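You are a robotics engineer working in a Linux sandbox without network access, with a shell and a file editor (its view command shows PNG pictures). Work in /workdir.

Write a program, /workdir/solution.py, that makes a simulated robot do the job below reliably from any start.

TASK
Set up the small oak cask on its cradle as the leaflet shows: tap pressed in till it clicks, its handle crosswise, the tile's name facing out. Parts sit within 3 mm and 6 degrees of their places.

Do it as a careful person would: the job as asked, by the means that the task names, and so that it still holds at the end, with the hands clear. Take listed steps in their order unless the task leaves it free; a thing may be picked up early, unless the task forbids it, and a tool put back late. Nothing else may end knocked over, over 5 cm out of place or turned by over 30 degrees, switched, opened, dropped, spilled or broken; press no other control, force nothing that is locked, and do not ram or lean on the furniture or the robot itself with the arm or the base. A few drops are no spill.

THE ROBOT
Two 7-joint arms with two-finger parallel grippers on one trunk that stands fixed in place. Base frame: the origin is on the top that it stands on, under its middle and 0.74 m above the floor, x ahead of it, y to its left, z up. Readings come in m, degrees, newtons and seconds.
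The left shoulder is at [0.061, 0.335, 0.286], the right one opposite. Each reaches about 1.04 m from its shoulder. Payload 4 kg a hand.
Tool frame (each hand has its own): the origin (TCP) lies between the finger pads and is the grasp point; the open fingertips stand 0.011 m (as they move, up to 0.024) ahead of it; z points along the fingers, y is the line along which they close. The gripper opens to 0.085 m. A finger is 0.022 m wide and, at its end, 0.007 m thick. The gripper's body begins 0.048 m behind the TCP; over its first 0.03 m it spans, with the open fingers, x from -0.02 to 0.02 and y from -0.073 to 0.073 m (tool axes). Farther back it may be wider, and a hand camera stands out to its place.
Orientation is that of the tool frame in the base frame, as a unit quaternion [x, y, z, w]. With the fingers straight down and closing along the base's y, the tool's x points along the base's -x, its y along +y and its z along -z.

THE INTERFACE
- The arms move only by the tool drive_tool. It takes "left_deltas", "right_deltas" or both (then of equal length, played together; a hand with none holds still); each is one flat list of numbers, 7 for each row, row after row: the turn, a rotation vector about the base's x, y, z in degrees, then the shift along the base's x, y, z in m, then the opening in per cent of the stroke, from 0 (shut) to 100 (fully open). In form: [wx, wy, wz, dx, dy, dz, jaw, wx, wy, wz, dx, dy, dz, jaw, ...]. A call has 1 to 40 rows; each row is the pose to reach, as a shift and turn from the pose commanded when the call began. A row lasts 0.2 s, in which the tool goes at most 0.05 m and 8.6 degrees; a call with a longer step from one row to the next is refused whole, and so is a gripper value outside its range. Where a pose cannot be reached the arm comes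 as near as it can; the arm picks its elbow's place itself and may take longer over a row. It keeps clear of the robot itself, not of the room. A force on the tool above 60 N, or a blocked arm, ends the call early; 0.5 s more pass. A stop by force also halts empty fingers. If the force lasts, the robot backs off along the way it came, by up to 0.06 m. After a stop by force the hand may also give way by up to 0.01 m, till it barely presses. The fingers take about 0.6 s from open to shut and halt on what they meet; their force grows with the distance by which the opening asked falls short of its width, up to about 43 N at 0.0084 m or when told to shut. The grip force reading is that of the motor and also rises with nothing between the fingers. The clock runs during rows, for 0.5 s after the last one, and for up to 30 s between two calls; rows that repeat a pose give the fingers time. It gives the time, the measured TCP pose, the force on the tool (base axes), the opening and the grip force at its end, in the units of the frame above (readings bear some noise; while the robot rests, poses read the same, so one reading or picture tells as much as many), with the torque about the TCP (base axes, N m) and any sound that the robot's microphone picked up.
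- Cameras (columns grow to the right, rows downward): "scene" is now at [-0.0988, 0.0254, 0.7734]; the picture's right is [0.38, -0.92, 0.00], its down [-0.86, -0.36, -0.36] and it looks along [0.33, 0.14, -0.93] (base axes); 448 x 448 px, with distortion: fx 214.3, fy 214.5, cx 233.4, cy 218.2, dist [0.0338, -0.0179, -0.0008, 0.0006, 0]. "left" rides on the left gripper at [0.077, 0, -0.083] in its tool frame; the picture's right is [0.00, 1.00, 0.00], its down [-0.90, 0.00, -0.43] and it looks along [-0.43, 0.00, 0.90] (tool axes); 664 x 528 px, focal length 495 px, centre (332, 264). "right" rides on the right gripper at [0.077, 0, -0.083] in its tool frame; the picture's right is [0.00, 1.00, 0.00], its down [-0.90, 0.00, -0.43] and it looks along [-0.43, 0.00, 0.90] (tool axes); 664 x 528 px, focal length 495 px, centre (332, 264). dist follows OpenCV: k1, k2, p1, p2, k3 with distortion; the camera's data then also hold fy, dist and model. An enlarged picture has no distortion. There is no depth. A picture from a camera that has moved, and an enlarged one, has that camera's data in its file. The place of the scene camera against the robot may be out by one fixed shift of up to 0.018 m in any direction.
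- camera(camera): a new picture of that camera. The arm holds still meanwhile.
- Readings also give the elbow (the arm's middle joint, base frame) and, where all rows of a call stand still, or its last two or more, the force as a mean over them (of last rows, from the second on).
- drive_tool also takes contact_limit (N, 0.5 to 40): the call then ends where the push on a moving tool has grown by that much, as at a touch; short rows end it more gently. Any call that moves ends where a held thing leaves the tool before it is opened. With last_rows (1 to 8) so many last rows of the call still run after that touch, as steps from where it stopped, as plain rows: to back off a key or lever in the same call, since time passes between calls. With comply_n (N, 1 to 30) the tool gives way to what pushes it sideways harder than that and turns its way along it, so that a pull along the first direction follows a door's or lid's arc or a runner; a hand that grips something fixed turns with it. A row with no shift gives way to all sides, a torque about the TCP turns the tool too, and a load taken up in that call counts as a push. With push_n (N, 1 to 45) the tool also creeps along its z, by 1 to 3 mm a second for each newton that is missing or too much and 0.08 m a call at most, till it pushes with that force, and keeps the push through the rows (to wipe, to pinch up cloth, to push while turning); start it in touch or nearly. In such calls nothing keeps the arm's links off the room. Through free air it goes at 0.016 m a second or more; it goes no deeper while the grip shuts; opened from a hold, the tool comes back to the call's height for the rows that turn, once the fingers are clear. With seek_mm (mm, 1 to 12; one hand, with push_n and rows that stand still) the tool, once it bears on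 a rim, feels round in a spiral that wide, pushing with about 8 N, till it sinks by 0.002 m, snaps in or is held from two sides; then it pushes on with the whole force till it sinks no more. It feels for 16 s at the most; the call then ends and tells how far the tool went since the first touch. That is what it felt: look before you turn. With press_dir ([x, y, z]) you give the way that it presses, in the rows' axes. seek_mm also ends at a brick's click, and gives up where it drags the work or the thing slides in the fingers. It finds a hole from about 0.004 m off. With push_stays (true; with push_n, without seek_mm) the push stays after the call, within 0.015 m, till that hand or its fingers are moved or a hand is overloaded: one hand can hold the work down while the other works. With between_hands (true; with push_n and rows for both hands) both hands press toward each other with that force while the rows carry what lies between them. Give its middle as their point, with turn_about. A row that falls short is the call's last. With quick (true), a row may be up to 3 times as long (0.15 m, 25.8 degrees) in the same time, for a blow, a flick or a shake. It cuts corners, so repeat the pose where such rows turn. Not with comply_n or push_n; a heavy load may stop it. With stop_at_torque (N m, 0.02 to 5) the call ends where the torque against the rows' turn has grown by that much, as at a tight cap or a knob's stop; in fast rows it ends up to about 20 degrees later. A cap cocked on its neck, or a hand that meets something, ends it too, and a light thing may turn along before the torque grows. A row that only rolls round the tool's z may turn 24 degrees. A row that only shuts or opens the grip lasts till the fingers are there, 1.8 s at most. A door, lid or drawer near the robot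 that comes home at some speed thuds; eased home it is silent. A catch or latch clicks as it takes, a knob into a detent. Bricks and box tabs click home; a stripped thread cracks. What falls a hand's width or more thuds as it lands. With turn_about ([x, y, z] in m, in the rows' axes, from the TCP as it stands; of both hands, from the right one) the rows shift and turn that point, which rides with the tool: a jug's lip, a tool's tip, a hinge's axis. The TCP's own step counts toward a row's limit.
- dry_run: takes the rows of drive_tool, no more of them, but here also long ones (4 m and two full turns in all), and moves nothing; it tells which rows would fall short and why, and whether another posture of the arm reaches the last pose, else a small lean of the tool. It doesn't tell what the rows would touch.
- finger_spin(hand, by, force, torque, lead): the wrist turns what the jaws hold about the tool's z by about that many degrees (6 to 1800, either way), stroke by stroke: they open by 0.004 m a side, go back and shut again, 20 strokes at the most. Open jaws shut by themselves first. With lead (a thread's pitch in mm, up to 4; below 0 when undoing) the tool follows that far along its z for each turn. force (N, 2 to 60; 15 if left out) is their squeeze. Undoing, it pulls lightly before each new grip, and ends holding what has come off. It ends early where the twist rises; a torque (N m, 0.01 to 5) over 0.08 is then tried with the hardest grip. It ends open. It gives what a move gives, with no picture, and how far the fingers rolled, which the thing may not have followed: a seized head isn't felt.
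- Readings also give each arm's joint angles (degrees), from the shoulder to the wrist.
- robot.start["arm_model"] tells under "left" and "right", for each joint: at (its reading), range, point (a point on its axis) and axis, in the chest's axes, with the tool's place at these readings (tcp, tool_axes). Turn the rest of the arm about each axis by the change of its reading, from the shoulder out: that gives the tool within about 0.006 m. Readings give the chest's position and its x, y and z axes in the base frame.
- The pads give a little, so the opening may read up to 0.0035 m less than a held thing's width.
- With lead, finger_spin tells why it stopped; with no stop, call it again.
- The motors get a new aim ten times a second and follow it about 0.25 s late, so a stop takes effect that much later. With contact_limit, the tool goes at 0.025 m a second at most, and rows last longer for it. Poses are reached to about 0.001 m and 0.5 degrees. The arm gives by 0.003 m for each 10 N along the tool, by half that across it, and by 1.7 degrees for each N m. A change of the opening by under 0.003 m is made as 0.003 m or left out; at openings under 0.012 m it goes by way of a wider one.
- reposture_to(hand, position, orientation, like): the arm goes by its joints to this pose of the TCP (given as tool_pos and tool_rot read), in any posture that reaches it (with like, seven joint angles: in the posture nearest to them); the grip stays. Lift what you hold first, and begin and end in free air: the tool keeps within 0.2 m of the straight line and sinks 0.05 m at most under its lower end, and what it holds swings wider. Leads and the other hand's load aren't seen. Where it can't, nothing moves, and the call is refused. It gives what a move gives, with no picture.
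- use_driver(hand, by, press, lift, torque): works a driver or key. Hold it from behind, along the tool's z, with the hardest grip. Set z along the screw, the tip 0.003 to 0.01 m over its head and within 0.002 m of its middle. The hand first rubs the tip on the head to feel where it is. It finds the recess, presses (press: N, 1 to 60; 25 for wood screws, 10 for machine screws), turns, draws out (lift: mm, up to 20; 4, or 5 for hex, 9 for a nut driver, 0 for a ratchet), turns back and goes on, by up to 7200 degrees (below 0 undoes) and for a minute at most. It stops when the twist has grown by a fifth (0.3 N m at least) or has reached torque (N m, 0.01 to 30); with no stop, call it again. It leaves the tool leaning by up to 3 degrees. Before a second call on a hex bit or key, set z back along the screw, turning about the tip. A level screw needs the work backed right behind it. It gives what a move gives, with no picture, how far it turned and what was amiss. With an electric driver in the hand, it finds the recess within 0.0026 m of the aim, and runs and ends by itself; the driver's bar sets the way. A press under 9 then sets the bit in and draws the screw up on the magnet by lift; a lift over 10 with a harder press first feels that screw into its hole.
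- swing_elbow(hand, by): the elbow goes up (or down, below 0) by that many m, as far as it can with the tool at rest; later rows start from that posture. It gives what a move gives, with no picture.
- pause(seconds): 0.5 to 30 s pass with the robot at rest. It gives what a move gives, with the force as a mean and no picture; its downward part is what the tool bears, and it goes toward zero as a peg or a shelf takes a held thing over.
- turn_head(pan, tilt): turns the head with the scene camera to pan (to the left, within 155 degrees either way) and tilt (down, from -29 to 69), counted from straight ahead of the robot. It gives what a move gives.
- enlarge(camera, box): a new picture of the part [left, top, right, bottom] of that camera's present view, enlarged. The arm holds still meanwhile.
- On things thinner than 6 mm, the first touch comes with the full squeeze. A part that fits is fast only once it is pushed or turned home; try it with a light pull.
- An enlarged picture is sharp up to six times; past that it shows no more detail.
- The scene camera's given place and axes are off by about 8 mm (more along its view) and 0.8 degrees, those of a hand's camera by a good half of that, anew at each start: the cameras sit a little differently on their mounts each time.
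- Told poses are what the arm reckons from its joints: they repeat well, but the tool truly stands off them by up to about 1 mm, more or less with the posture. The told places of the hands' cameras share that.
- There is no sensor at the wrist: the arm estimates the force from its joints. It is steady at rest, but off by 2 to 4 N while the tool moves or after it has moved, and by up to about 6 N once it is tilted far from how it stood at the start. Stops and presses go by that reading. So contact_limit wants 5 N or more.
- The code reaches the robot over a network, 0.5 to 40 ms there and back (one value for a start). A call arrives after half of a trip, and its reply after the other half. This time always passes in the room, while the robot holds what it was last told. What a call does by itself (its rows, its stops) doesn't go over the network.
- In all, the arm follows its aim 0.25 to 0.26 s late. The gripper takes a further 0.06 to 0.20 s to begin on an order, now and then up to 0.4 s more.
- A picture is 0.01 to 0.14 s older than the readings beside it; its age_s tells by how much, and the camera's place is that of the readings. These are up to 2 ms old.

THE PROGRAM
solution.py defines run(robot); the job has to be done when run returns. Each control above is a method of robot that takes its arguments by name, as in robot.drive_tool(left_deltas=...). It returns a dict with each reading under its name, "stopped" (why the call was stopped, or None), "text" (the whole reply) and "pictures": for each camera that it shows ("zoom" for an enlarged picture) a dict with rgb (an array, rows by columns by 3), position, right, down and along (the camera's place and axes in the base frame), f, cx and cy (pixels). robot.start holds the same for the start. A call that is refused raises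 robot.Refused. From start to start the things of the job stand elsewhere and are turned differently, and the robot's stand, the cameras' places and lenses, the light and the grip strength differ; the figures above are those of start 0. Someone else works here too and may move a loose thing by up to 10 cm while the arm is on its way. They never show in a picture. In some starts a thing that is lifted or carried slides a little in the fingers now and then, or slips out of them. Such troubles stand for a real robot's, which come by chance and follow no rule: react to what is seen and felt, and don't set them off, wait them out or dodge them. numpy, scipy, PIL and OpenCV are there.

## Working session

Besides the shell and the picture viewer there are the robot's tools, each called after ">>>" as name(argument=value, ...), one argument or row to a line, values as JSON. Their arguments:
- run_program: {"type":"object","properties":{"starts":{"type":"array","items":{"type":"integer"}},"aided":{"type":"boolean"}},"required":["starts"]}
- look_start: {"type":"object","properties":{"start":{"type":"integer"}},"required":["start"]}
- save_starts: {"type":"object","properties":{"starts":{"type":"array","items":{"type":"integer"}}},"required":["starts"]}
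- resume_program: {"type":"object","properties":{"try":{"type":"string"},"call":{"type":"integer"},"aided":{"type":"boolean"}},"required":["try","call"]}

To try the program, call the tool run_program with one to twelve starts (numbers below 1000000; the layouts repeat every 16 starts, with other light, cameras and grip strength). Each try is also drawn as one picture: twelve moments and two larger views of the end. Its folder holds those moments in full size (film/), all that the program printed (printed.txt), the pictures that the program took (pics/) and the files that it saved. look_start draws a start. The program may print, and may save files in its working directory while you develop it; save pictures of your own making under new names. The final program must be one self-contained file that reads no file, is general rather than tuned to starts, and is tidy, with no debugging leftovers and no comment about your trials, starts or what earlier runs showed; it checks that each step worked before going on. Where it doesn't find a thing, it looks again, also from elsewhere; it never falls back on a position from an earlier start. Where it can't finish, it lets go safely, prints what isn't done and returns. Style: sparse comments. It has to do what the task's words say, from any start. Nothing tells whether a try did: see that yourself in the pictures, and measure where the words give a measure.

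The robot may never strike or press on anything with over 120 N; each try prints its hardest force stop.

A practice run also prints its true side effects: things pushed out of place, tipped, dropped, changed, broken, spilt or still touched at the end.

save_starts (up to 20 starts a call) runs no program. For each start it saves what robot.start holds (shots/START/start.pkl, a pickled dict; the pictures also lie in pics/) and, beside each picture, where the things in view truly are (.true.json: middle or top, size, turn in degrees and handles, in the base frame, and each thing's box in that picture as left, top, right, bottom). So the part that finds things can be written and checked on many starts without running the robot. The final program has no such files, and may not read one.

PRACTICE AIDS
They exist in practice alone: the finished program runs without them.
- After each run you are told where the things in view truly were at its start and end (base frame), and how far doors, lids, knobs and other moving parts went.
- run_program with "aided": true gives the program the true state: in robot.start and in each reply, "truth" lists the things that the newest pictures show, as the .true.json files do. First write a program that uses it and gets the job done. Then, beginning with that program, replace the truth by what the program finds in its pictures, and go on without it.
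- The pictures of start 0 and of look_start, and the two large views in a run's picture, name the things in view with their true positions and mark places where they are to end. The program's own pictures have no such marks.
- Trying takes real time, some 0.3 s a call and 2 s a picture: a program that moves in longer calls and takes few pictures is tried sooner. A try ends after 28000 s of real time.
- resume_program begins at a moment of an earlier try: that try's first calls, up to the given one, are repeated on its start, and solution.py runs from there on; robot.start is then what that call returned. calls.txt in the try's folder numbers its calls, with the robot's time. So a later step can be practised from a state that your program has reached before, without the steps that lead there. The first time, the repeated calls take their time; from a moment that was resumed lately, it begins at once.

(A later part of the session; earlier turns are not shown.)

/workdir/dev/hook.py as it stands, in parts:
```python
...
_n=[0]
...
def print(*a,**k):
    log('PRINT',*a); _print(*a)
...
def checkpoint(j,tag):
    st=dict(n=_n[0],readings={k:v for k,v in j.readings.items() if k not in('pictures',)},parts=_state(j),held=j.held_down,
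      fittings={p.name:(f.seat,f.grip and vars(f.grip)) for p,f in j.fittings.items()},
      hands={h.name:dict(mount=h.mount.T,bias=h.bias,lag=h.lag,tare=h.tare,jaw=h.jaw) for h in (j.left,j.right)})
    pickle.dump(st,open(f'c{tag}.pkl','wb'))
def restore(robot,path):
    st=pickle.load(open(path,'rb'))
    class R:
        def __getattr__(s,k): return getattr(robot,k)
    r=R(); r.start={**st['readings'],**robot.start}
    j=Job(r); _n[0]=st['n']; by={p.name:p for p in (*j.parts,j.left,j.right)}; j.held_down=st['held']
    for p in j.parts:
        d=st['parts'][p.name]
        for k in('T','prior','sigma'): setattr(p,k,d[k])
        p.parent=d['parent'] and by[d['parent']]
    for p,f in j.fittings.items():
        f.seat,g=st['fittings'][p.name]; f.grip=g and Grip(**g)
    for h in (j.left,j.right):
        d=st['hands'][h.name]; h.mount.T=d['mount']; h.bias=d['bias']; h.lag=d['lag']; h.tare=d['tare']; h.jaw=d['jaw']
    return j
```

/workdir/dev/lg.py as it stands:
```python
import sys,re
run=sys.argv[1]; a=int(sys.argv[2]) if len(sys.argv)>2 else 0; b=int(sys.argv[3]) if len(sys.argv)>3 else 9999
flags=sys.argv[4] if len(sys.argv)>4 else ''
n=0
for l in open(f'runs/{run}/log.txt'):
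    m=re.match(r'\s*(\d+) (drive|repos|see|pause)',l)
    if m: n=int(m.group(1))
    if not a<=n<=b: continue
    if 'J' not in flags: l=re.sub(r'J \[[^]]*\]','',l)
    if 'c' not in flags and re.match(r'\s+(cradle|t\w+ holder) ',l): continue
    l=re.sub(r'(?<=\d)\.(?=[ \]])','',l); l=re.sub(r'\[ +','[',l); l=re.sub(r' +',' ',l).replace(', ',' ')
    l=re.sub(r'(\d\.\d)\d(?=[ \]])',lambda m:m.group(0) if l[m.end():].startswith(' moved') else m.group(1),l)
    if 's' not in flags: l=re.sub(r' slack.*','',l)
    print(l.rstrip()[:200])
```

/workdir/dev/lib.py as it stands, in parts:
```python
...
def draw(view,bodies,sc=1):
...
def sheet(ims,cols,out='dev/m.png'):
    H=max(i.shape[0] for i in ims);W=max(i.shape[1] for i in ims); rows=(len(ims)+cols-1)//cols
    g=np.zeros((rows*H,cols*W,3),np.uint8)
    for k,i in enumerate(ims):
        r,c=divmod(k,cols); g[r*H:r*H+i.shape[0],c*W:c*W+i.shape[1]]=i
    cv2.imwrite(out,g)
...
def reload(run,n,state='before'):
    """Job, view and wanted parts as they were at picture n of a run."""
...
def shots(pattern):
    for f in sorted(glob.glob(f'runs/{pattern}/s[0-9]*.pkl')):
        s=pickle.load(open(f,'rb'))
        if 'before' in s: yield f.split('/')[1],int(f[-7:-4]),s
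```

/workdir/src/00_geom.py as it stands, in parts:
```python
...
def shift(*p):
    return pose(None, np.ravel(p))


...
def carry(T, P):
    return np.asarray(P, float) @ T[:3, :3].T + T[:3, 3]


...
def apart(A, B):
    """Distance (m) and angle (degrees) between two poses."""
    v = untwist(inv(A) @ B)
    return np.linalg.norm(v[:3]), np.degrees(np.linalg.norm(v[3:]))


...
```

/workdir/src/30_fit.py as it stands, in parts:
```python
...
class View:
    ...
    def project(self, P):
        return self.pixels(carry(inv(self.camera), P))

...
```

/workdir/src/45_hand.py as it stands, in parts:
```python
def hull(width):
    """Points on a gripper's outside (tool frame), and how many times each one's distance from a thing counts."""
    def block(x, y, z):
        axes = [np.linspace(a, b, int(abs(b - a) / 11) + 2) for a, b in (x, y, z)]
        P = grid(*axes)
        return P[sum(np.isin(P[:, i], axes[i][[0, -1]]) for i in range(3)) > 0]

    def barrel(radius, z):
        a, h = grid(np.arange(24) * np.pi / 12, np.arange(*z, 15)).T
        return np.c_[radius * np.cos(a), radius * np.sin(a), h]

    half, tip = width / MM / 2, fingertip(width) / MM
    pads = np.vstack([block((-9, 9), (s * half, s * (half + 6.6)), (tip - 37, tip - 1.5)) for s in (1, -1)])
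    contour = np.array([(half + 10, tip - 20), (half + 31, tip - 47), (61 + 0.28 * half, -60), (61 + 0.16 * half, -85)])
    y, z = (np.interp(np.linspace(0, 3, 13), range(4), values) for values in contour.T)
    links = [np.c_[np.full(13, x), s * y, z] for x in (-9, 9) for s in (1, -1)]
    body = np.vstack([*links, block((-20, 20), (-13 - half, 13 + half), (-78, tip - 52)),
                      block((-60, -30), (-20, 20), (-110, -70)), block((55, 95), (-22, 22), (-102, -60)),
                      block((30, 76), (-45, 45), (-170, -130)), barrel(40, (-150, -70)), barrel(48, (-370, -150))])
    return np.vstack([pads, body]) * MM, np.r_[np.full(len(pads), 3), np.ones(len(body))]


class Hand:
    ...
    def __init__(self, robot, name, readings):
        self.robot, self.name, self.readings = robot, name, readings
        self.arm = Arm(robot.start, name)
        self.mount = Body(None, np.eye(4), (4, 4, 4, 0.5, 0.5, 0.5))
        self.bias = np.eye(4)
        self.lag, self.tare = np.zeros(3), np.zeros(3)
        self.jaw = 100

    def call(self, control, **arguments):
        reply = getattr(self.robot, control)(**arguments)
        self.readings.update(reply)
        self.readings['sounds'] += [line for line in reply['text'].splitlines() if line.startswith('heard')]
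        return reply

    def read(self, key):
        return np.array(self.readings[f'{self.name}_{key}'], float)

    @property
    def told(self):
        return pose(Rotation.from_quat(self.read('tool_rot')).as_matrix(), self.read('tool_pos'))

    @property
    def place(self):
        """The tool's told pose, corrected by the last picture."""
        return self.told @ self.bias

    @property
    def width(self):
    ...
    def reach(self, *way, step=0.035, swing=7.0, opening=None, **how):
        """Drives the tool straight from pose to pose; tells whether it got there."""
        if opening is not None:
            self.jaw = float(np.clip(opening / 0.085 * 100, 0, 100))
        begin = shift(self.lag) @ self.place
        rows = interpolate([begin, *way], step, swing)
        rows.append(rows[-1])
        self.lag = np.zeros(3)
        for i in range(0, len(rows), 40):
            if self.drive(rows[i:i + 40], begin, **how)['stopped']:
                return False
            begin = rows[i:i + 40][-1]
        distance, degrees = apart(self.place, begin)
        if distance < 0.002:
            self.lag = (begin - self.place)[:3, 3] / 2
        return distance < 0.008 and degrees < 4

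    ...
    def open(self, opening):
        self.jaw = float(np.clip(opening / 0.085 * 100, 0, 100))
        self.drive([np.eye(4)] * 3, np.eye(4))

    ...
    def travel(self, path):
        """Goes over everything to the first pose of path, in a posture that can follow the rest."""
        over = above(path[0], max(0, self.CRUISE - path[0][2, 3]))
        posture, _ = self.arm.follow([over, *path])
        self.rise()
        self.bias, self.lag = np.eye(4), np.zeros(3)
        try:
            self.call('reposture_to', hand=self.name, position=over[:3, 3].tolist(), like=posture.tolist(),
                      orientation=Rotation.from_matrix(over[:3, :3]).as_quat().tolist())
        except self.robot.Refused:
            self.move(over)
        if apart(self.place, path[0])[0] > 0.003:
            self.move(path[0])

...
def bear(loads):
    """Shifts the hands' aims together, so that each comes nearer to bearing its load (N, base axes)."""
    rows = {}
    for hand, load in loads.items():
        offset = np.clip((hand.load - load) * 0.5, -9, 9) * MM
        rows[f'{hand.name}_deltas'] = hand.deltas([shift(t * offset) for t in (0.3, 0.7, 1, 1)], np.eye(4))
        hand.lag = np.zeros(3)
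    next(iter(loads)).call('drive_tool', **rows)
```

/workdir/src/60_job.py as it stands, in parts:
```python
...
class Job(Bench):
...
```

View /workdir/dev/m.png

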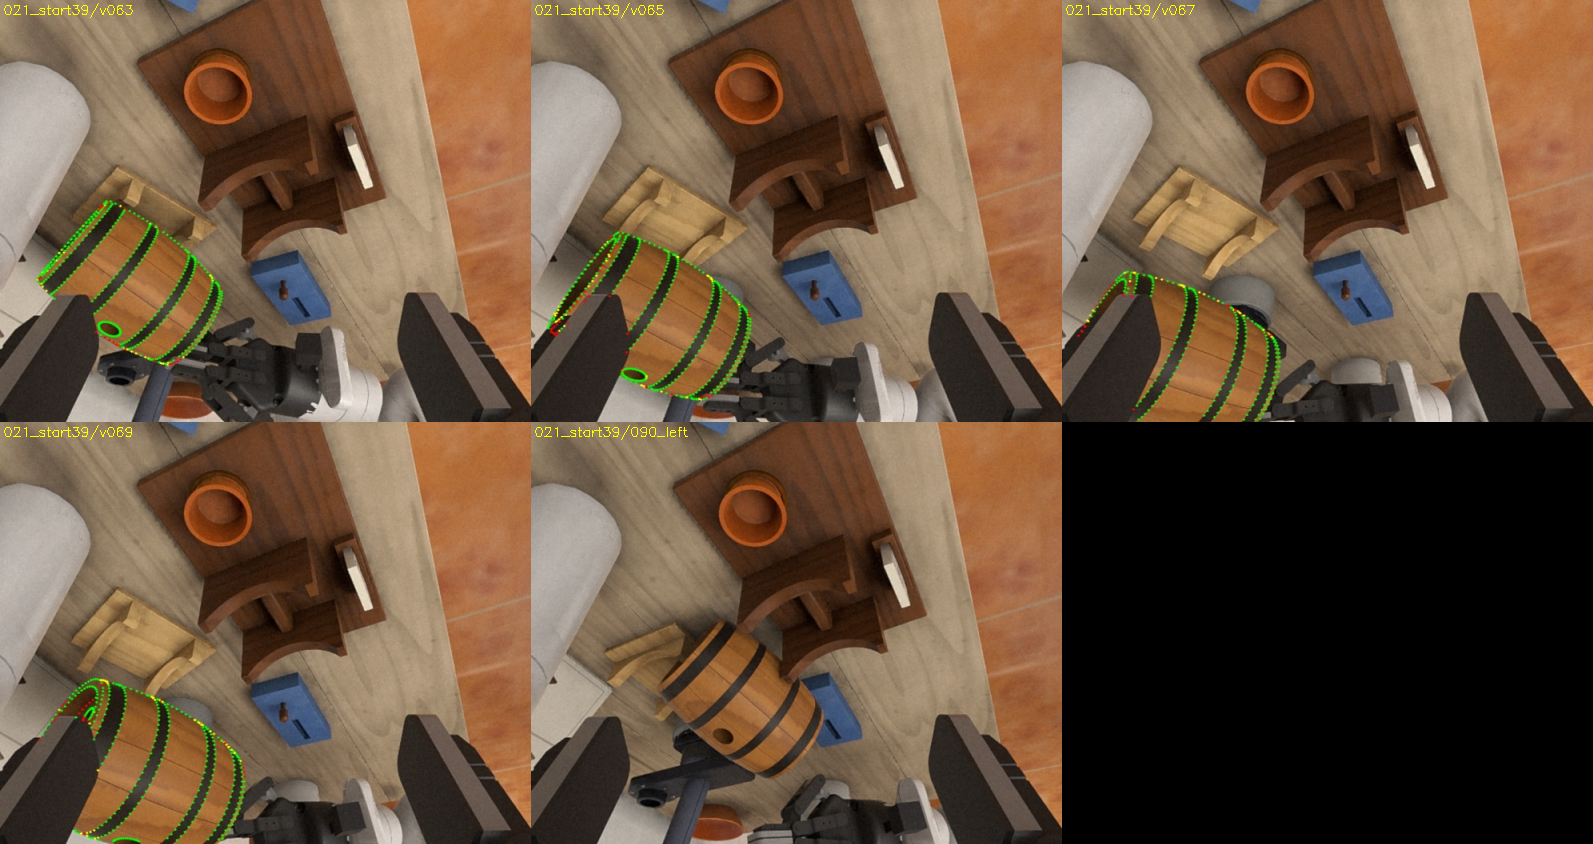

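```bash
cd /workdir && python3 dev/lg.py 020_start40 45 60 c | cut -c1-110; python3 - <<'E'
exec(open('dev/lib.py').read())
ims=[]
for n in (25,27,31,43):
    j,v,w=reload('020_start40',n,'after')
    ims.append((255*(draw(v,[j.cradle,j.tile],4)[400:1900,1100:1560]/255)**0.6).astype('uint8'))
sheet(ims,4)
E
```

```text
 45 drive r [323 87.8 62 ] F [-0.3 0.8 -1.4] [1.2 -5.8 9.6] w 8.0
 46 drive r [322.6 87.6 65.7] F [-0.2 0.8 -1.4] [-0.7 -1.9 -1.1] w 8.0
47 see r
 cradle 0.68 moved [-1.1 1.4 0 0.0 0 -0.5]
 tile 0.75 moved [-0.2 -0.1 -0.1 0.1 -0.0 -0.1] inhand [11.4 -0.3 39.6 ]
 48 drive r [322.9 88.2 66.3] F [-0.2 0.9 -1.4] [1.3 -2.0 -2.3] w 8.0
 49 drive r [322.9 87.6 63.5] F [-0.2 0.8 -1.3] [-1.5 -6.6 10.8] w 8.0
 50 drive r [322.9 88.7 65.4] F [-0.3 0.8 -1.3] [2.3 -2.4 -2.1] w 8.0
51 see r
 cradle 0.70 moved [0.2 0.8 0 0.0 -0 0.2 ]
 tile 0.76 moved [0.1 0.4 -0.0 -0.0 0.0 0.0] inhand [11.5 -0.3 39.4]
 52 drive r [322.7 93.3 66.6] F [-0.3 0.8 -1.3] [1.9 -3.1 -0.1] w 8.0
 53 drive r [323.1 94.4 62.4] F [-0.4 0.8 -1.4] [1.3 -5.1 12.1] w 8.0
 54 drive r [321.9 88.5 65 ] F [-0.3 0.8 -1.3] [-0.9 -0.6 -2.0] w 8.0
55 see r
 cradle 0.73 moved [-1.0 2.9 0 0 -0 -0.3]
 tile 0.75 moved [-0.0 -0.0 0.0 0.0 0.0 -0.0] inhand [11.5 -0.3 39.5]
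 56 drive r [321.9 87.8 66.9] F [-0.3 0.7 -1.4] [-1.0 -0.7 -1.3] w 8.0
 57 drive r [322 88.6 64.1] F [-0.4 0.9 -1.4] [-1.3 -1.4 12.2] w 8.0
 58 drive r [320.7 90.8 87.3] F [-0.3 0.8 -1.3] [0.1 -2.0 -1.7] w 8.0
!! TROUBLE in set_in the tile did not go in
!! TROUBLE in fit_part the tile did not go in
PRINT TROUBLE 58 the tile did not go in
```

View /workdir/dev/m.png

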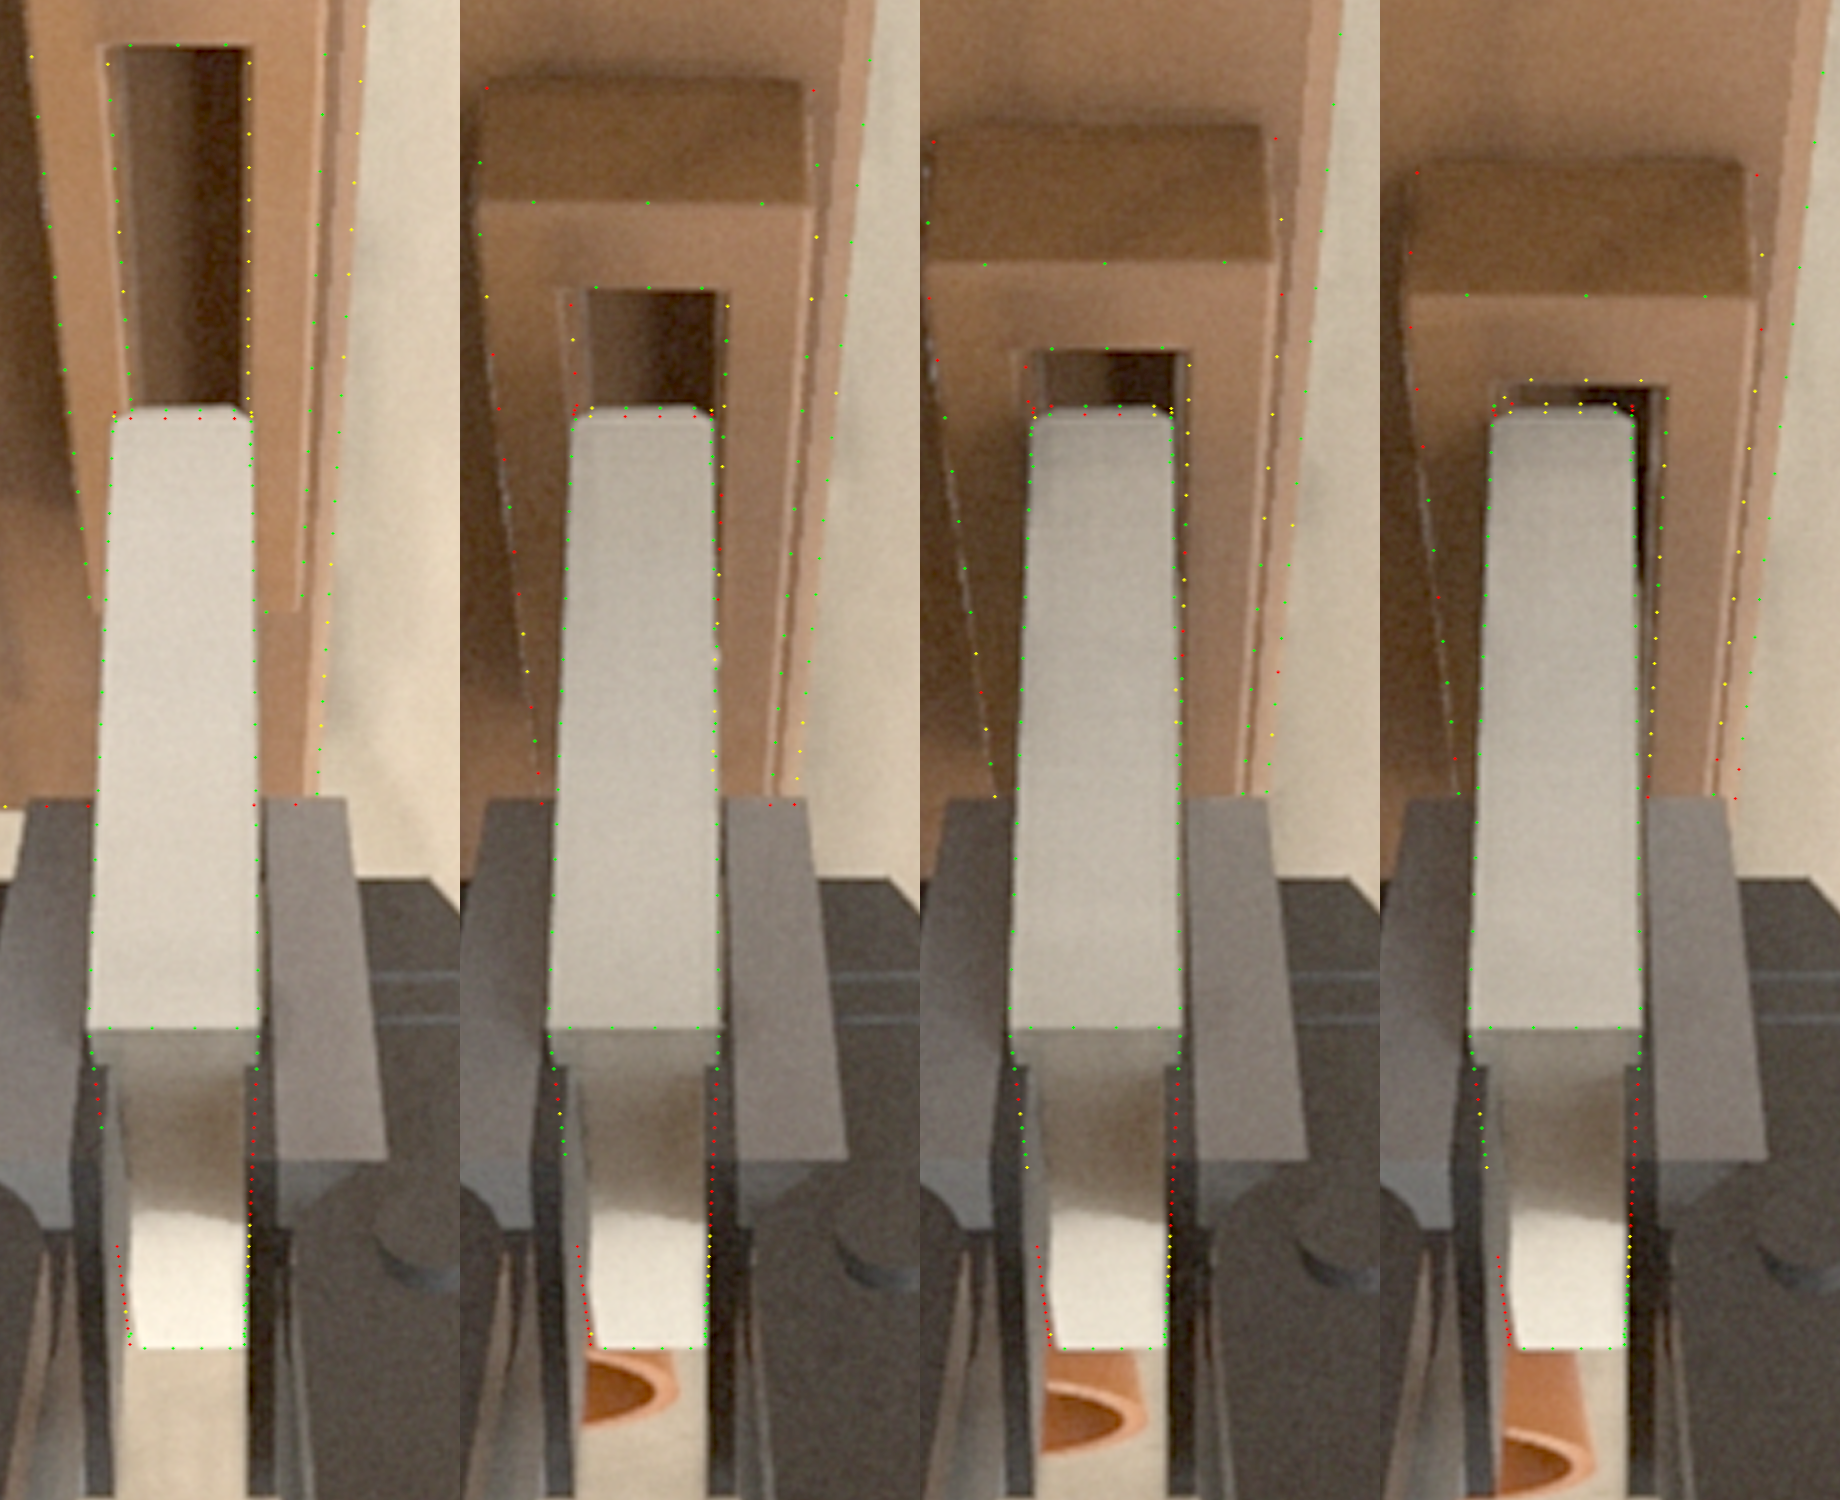

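```bash
cd /workdir && python3 - <<'E'
exec(open('dev/lib.py').read())
ims=[]
for n in (30,33):
    j,v,w=reload('019_start1',n,'after')
    im=(255*(cv2.resize(v.rgb[...,::-1],None,fx=2.5,fy=2.5,interpolation=cv2.INTER_CUBIC)/255.)**0.55).astype('uint8')
    P,W=hull(0.008); P=P[P[:,2]>-0.12]
    for q in v.project(carry(j.right.place,P)): cv2.circle(im,tuple(np.round((q+.5)*2.5).astype(int)),1,(0,255,0),-1)
    ims.append(im[450:,330:1400])
sheet(ims,2)
E
```

```text
(no output)
```

View /workdir/dev/m.png

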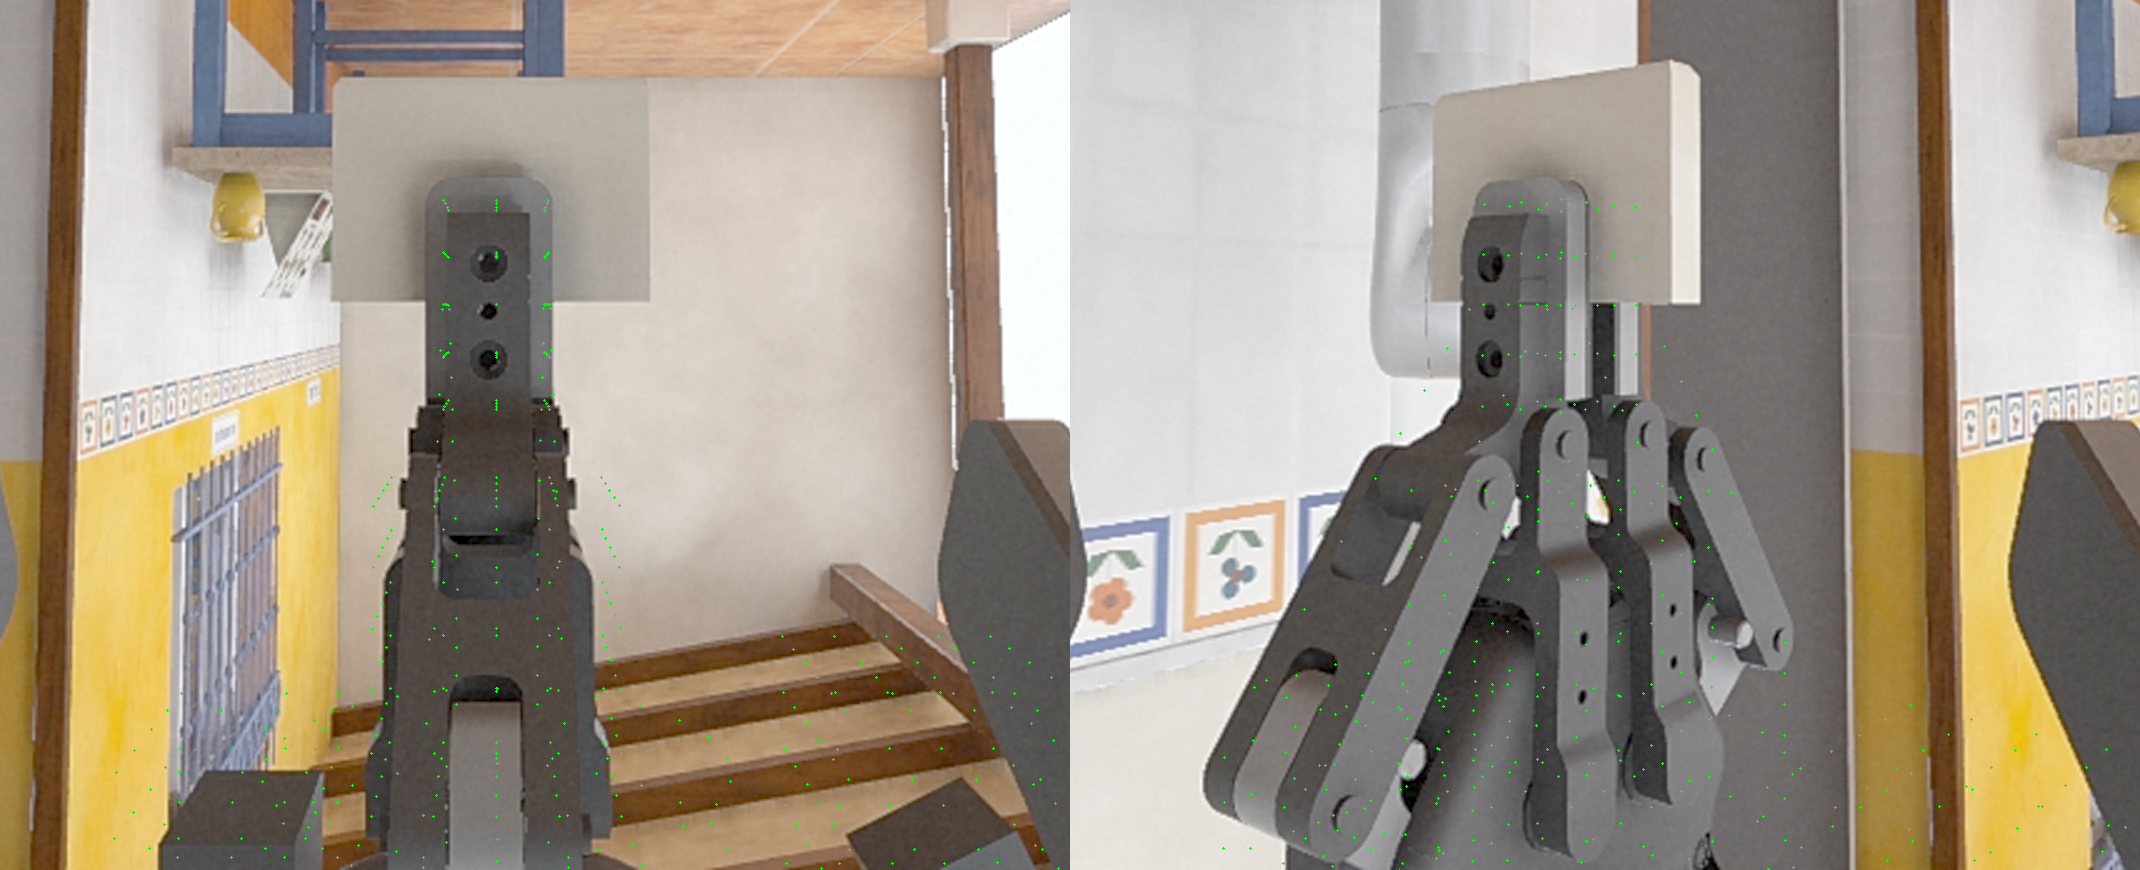

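```bash
cd /workdir && python3 - <<'E'
f='src/45_hand.py'; s=open(f).read()
s=s.replace("links = [np.c_[np.full(13, x), s * y, z] for x in (-9, 9) for s in (1, -1)]","links = [np.c_[x * np.where(z < tip - 40, 14, 8), s * y, z] for x in (-1, 0, 1) for s in (1, -1)]")
s=s.replace("contour = np.array([(half + 10, tip - 20), (half + 31, tip - 47),","contour = np.array([(half + 12, tip - 24), (half + 31, tip - 47),")
s=s.replace("""        self.lag, self.tare = np.zeros(3), np.zeros(3)
""","""        self.tare = np.zeros(3)
        readings[f'{name}_aim'] = self.read('tool_pos')
""")
s=s.replace("""        self.readings['sounds'] += [line for line in reply['text'].splitlines() if line.startswith('heard')]
""","""        self.readings['sounds'] += [line for line in reply['text'].splitlines() if line.startswith('heard')]
        for name in ('left', 'right'):
            rows = arguments.get(f'{name}_deltas', np.zeros(7))
            if reply['stopped'] or f'{name} hand out of reach' in reply['text'] or arguments.get('hand') == name:
                self.readings[f'{name}_aim'] = np.array(reply[f'{name}_tool_pos'])
            else:
                self.readings[f'{name}_aim'] = self.readings[f'{name}_aim'] + rows[-4:-1]
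""")
s=s.replace("""    @property
    def width(self):""","""    @property
    def aim(self):
        """The pose that rows count from: the commanded one, or half way to it where only friction holds the arm off."""
        lag = self.read('aim') - self.read('tool_pos')
        return shift(lag / 2 if np.linalg.norm(lag) < 0.002 else lag) @ self.place

    @property
    def width(self):""")
s=s.replace("        begin = shift(self.lag) @ self.place\n","        begin = self.aim\n")
s=s.replace("""        rows.append(rows[-1])
        self.lag = np.zeros(3)
""","""        rows.append(rows[-1])
""")
s=s.replace("""        if distance < 0.002:
            self.lag = (begin - self.place)[:3, 3] / 2
""","")
s=s.replace("self.bias, self.lag = np.eye(4), np.zeros(3)","self.bias = np.eye(4)")
s=s.replace("        hand.lag = np.zeros(3)\n","")
open(f,'w').write(s)
f='dev/hook.py'; s=open(f).read()
s=s.replace("lag=h.lag,","").replace("h.lag=d['lag']; ","")
s=s.replace("    j=Job(r); _n[0]","    j=Job(r); j.readings.update({k:v for k,v in st['readings'].items() if k.endswith('_aim')}); _n[0]")
open(f,'w').write(s)
E
grep -n "lag" src/*.py dev/hook.py | cut -c1-140
cat > dev/t19.py <<'E'
exec(open('dev/lib.py').read())
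cur=None
for run,n,s in shots(sys.argv[1]):
    if run!=cur: print('\n'+run,end=': '); cur=run
    for w in s['wanted']:
        if s['before'][w]['parent'] in('left','right'):
            A,B=s['before'][w]['T'],s['after'][w]['T']; d=(B[:3,3]-A[:3,3])*1e3; a=apart(A,B)[1]
            if np.linalg.norm(d)>(4 if w=='cask' else 1.8) or a>3: print(w,n,d.round(0),round(a),end='; ')
E
python3 dev/t19.py '020*'; echo; python3 dev/t15.py 0 1 2 3 4 5 6 7 > dev/a.txt & python3 dev/t15.py 8 9 10 11 12 13 14 15 > dev/b.txt; wait; cat dev/a.txt dev/b.txt
```

```text
src/45_hand.py:34:        self.lag, self.tare = np.zeros(3), np.zeros(3)
src/45_hand.py:77:        begin = shift(self.lag) @ self.place
src/45_hand.py:80:        self.lag = np.zeros(3)
src/45_hand.py:87:            self.lag = (begin - self.place)[:3, 3] / 2
src/45_hand.py:111:        self.bias, self.lag = np.eye(4), np.zeros(3)
src/45_hand.py:130:        hand.lag = np.zeros(3)
dev/hook.py:73:      hands={h.name:dict(mount=h.mount.T,bias=h.bias,lag=h.lag,tare=h.tare,jaw=h.jaw) for h in (j.left,j.right)})
dev/hook.py:88:        d=st['hands'][h.name]; h.mount.T=d['mount']; h.bias=d['bias']; h.lag=d['lag']; h.tare=d['tare']; h.jaw=d['jaw']

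020_start32: 
020_start34: 
020_start35: 
020_start36: 
020_start37: tap 92 [ 0. -0.  2.] 2; 
020_start38: 
020_start39: 
020_start40: 
0 tile 103>90 L15 11/23 11/5 w15 | cup 65>60 L15 16/21 17/30 w15 | cask 40 room 8 w 6 | tap 112>95 L25 R-15 1/17 5/4 w9 | ndle 17>-0 L15 15/20 21/2 w15 | bung 47>60 L15 13/30 10/29 w15 |  peg 103>90 15/25 8/27 w15
1 tile 58>90 L15 11/29 11/5 w14 | cup 62>60 18/30 19/23 w15 | cask 10 room 16 w 10 | tap 110>90 L20 6/20 29/21 w15 | ndle 110>90 16/30 17/16 w15 | bung 110>120 16/30 12/30 w15 |  peg 58>60 15/30 8/27 w15
2 tile 127>90 13/22 13/16 w15 | cup -98>-90 18/30 19/20 w15 | cask 10 room 18 w 11 | tap 111>90 L20 6/20 29/21 w15 | ndle 111>90 16/30 17/16 w15 | bung 111>120 16/30 12/30 w15 |  peg 7>-0 15/16 8/27 w15
3 tile 73>90 13/30 13/16 w15 | cup 111>120 18/30 19/23 w15 | cask 10 room 13 w 4 | tap -84>-90 L30 5/15 27/20 w12 | ndle 96>90 L15 14/30 17/28 w13 | bung 66>60 L15 13/30 10/29 w15 |  peg 103>90 15/30 8/27 w15
4 tile 76>90 L15 11/29 11/5 w15 | cup 127>120 18/17 19/23 w15 | cask 15 room 23 w 10 | tap -73>-90 L30 5/15 27/20 w6 | ndle 107>90 16/30 17/16 w10 | bung 107>120 16/30 12/30 w15 |  peg 76>90 15/30 8/27 w15
5 tile -79>-90 13/30 13/16 w8 | cup 68>60 18/26 19/23 w15 | cask 35 room 9 w 10 | tap -61>-90 L35 4/11 28/26 w-2 | ndle 119>90 L30 11/26 17/27 w3 | bung 29>30 L15 13/30 8/27 w15 |  peg 101>90 15/30 8/27 w15
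6 tile 114>90 L15 11/25 11/5 w11 | cup 128>120 18/29 19/23 w15 | cask 25 room 18 w 6 | tap 61>90 L20 6/20 29/21 w0 | ndle 61>90 L10 15/30 17/26 w8 | bung 61>60 16/30 12/30 w15 |  peg 84>90 L15 13/19 6/24 w15
7 tile -92>-90 13/30 13/16 w11 | cup 69>60 18/30 19/23 w15 | cask 15 room 8 w 9 | tap 132>95 L25 R-15 1/17 5/4 w9 | ndle 37>-0 L15 15/20 21/2 w14 | bung 67>60 L15 13/30 10/29 w15 |  peg 118>120 15/30 8/27 w15
8 tile 74>90 L30 8/22 8/4 w15 | cup 106>120 18/30 19/23 w15 | cask 15 room 5 w 2 | tap 132>94 L21 R-15 2/19 7/1 w11 | ndle 128>90 L10 15/30 17/6 w4 | bung 38>30 L15 13/30 8/27 w15 |  peg 104>90 L15 13/24 6/24 w15
9 tile 86>90 L15 11/15 11/5 w15 | cup -53>-60 18/26 19/20 w15 | cask 30 room 11 w 4 | tap 115>90 L15 7/23 29/17 w1 | ndle 115>90 16/30 17/16 w14 | bung -95>-90 16/30 13/30 w15 |  peg 116>120 15/24 8/27 w15
10 tile 110>90 L15 11/29 11/5 w1 | cup 103>90 18/30 19/30 w15 | cask 10 room 18 w 8 | tap -55>-90 L40 3/6 29/29 w-2 | ndle -55>90 L15 14/30 17/28 w4 | bung 35>30 L15 13/30 8/27 w15 |  peg 80>90 L15 13/25 6/24 w15
11 tile 96>90 13/29 13/16 w10 | cup 96>90 18/19 19/30 w12 | cask 30 room 22 w 4 | tap -71>-90 L30 5/15 27/20 w14 | ndle 109>90 16/30 17/16 w9 | bung 109>120 16/30 12/30 w15 |  peg 156>150 15/21 8/27 w15
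12 tile -65>-90 L15 11/29 11/5 w9 | cup 124>120 18/30 19/23 w15 | cask 30 room 18 w 10 | tap 59>90 L20 6/20 29/21 w0 | ndle 59>90 16/30 17/16 w9 | bung 59>60 16/30 12/30 w15 |  peg 85>90 L15 13/26 6/24 w15
13 tile 67>90 L15 11/29 11/5 w15 | cup 102>90 18/30 19/30 w15 | cask 30 room 12 w 8 | tap 95>90 L15 7/23 29/17 w1 | ndle -85>-90 L10 15/30 17/26 w8 | bung 95>90 16/30 13/30 w12 |  peg 67>60 15/15 8/27 w15
14 tile 84>90 L15 11/17 11/5 w15 | cup -63>-60 18/26 19/20 w15 | cask 50 room 13 w 5 | tap -69>-90 L30 5/15 27/20 w-0 | ndle 111>90 L15 14/30 17/28 w6 | bung 51>60 L15 13/30 10/29 w15 |  peg 144>150 15/16 8/27 w15
15 tile 95>90 13/26 13/16 w11 | cup 67>60 18/19 19/23 w12 | cask 55 room 7 w 3 | tap -110>-90 L30 5/15 27/20 w12 | ndle 70>90 16/30 17/16 w9 | bung 70>60 16/30 12/30 w15 |  peg 155>150 15/17 8/27 w15  File "<stdin>", line 18
    def width(self):""","""    @property
                        ^^^^^^^^^^^^^^^^
SyntaxError: invalid syntax. Perhaps you forgot a comma?
```

```bash
cd /workdir && ls && wc -l src/*.py dev/*.py && cat src/45_hand.py
```

```text
dev
pics
runs
shots
solution.py
src
start0
   106 src/00_geom.py
   107 src/10_shape.py
   120 src/20_parts.py
   207 src/30_fit.py
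    92 src/35_find.py
    75 src/40_arm.py
   131 src/45_hand.py
   142 src/50_bench.py
   268 src/60_job.py
   116 src/65_cask.py
    13 dev/bp.py
     3 dev/build.py
     5 dev/crop.py
    74 dev/dimfit.py
    21 dev/e1.py
    48 dev/e10.py
    22 dev/e11.py
    37 dev/e12.py
    14 dev/e13.py
    25 dev/e2.py
    18 dev/e3.py
    19 dev/e4.py
    15 dev/e5.py
    10 dev/e6.py
     9 dev/e7.py
     5 dev/e8.py
     7 dev/e9.py
    89 dev/hook.py
    29 dev/kin.py
    14 dev/lg.py
    59 dev/lib.py
    88 dev/models.py
    11 dev/mont.py
    15 dev/overview.py
    18 dev/t1.py
     9 dev/t10.py
    13 dev/t11.py
    12 dev/t12.py
    20 dev/t13.py
    19 dev/t14.py
    28 dev/t15.py
    16 dev/t16.py
    17 dev/t17.py
    19 dev/t18.py
     8 dev/t19.py
    13 dev/t2.py
    23 dev/t3.py
    24 dev/t4.py
    10 dev/t5.py
    19 dev/t6.py
    10 dev/t7.py
    29 dev/t8.py
    29 dev/t9.py
    52 dev/xlib.py
  2402 total


def hull(width):
    """Points on a gripper's outside (tool frame), and how many times each one's distance from a thing counts."""
    def block(x, y, z):
        axes = [np.linspace(a, b, int(abs(b - a) / 11) + 2) for a, b in (x, y, z)]
        P = grid(*axes)
        return P[sum(np.isin(P[:, i], axes[i][[0, -1]]) for i in range(3)) > 0]

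    def barrel(radius, z):
        a, h = grid(np.arange(24) * np.pi / 12, np.arange(*z, 15)).T
        return np.c_[radius * np.cos(a), radius * np.sin(a), h]

    half, tip = width / MM / 2, fingertip(width) / MM
    pads = np.vstack([block((-9, 9), (s * half, s * (half + 6.6)), (tip - 37, tip - 1.5)) for s in (1, -1)])
    contour = np.array([(half + 10, tip - 20), (half + 31, tip - 47), (61 + 0.28 * half, -60), (61 + 0.16 * half, -85)])
    y, z = (np.interp(np.linspace(0, 3, 13), range(4), values) for values in contour.T)
    links = [np.c_[np.full(13, x), s * y, z] for x in (-9, 9) for s in (1, -1)]
    body = np.vstack([*links, block((-20, 20), (-13 - half, 13 + half), (-78, tip - 52)),
                      block((-60, -30), (-20, 20), (-110, -70)), block((55, 95), (-22, 22), (-102, -60)),
                      block((30, 76), (-45, 45), (-170, -130)), barrel(40, (-150, -70)), barrel(48, (-370, -150))])
    return np.vstack([pads, body]) * MM, np.r_[np.full(len(pads), 3), np.ones(len(body))]


class Hand:
    """One arm with its gripper and camera."""
    CRUISE = 0.29

    def __init__(self, robot, name, readings):
        self.robot, self.name, self.readings = robot, name, readings
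        self.arm = Arm(robot.start, name)
        self.mount = Body(None, np.eye(4), (4, 4, 4, 0.5, 0.5, 0.5))
        self.bias = np.eye(4)
        self.lag, self.tare = np.zeros(3), np.zeros(3)
        self.jaw = 100

    def call(self, control, **arguments):
        reply = getattr(self.robot, control)(**arguments)
        self.readings.update(reply)
        self.readings['sounds'] += [line for line in reply['text'].splitlines() if line.startswith('heard')]
        return reply

    def read(self, key):
        return np.array(self.readings[f'{self.name}_{key}'], float)

    @property
    def told(self):
        return pose(Rotation.from_quat(self.read('tool_rot')).as_matrix(), self.read('tool_pos'))

    @property
    def place(self):
        """The tool's told pose, corrected by the last picture."""
        return self.told @ self.bias

    @property
    def width(self):
        return float(self.read('grip_width'))

    @property
    def load(self):
        return self.read('ft_force') - self.tare

    def zero(self):
        self.tare = self.read('ft_force')

    def deltas(self, rows, begin):
        turns = [Rotation.from_matrix(T[:3, :3] @ begin[:3, :3].T).as_rotvec(degrees=True) for T in rows]
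        return [float(v) for w, T in zip(turns, rows) for v in (*w, *(T[:3, 3] - begin[:3, 3]), self.jaw)]

    def drive(self, rows, begin, **how):
        return self.call('drive_tool', **{f'{self.name}_deltas': self.deltas(rows, begin)}, **how)

    def reach(self, *way, step=0.035, swing=7.0, opening=None, **how):
        """Drives the tool straight from pose to pose; tells whether it got there."""
        if opening is not None:
            self.jaw = float(np.clip(opening / 0.085 * 100, 0, 100))
        begin = shift(self.lag) @ self.place
        rows = interpolate([begin, *way], step, swing)
        rows.append(rows[-1])
        self.lag = np.zeros(3)
        for i in range(0, len(rows), 40):
            if self.drive(rows[i:i + 40], begin, **how)['stopped']:
                return False
            begin = rows[i:i + 40][-1]
        distance, degrees = apart(self.place, begin)
        if distance < 0.002:
            self.lag = (begin - self.place)[:3, 3] / 2
        return distance < 0.008 and degrees < 4

    def move(self, *way, **how):
        if not self.reach(*way, **how):
            raise Trouble(f'the {self.name} hand was stopped on its way')

    def open(self, opening):
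        self.jaw = float(np.clip(opening / 0.085 * 100, 0, 100))
        self.drive([np.eye(4)] * 3, np.eye(4))

    def rise(self):
        """Goes up to cruising height, drawing in where the arm is stretched."""
        if self.place[2, 3] < self.CRUISE - 0.02:
            top = above(self.place, self.CRUISE - self.place[2, 3])
            wrist = back(top, self.arm.reach)[:3, 3] - self.arm.shoulder
            excess = max(0, np.linalg.norm(wrist) - 0.66)
            self.reach(between(self.place, top, 0.3), shift(-1.2 * excess * unit(wrist * [1, 1, 0])) @ top)

    def travel(self, path):
        """Goes over everything to the first pose of path, in a posture that can follow the rest."""
        over = above(path[0], max(0, self.CRUISE - path[0][2, 3]))
        posture, _ = self.arm.follow([over, *path])
        self.rise()
        self.bias, self.lag = np.eye(4), np.zeros(3)
        try:
            self.call('reposture_to', hand=self.name, position=over[:3, 3].tolist(), like=posture.tolist(),
                      orientation=Rotation.from_matrix(over[:3, :3]).as_quat().tolist())
        except self.robot.Refused:
            self.move(over)
        if apart(self.place, path[0])[0] > 0.003:
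            self.move(path[0])

    def look(self):
        return View(self.call('camera', camera=self.name)['pictures'][self.name], self)


def bear(loads):
    """Shifts the hands' aims together, so that each comes nearer to bearing its load (N, base axes)."""
    rows = {}
    for hand, load in loads.items():
        offset = np.clip((hand.load - load) * 0.5, -9, 9) * MM
        rows[f'{hand.name}_deltas'] = hand.deltas([shift(t * offset) for t in (0.3, 0.7, 1, 1)], np.eye(4))
        hand.lag = np.zeros(3)
    next(iter(loads)).call('drive_tool', **rows)
```

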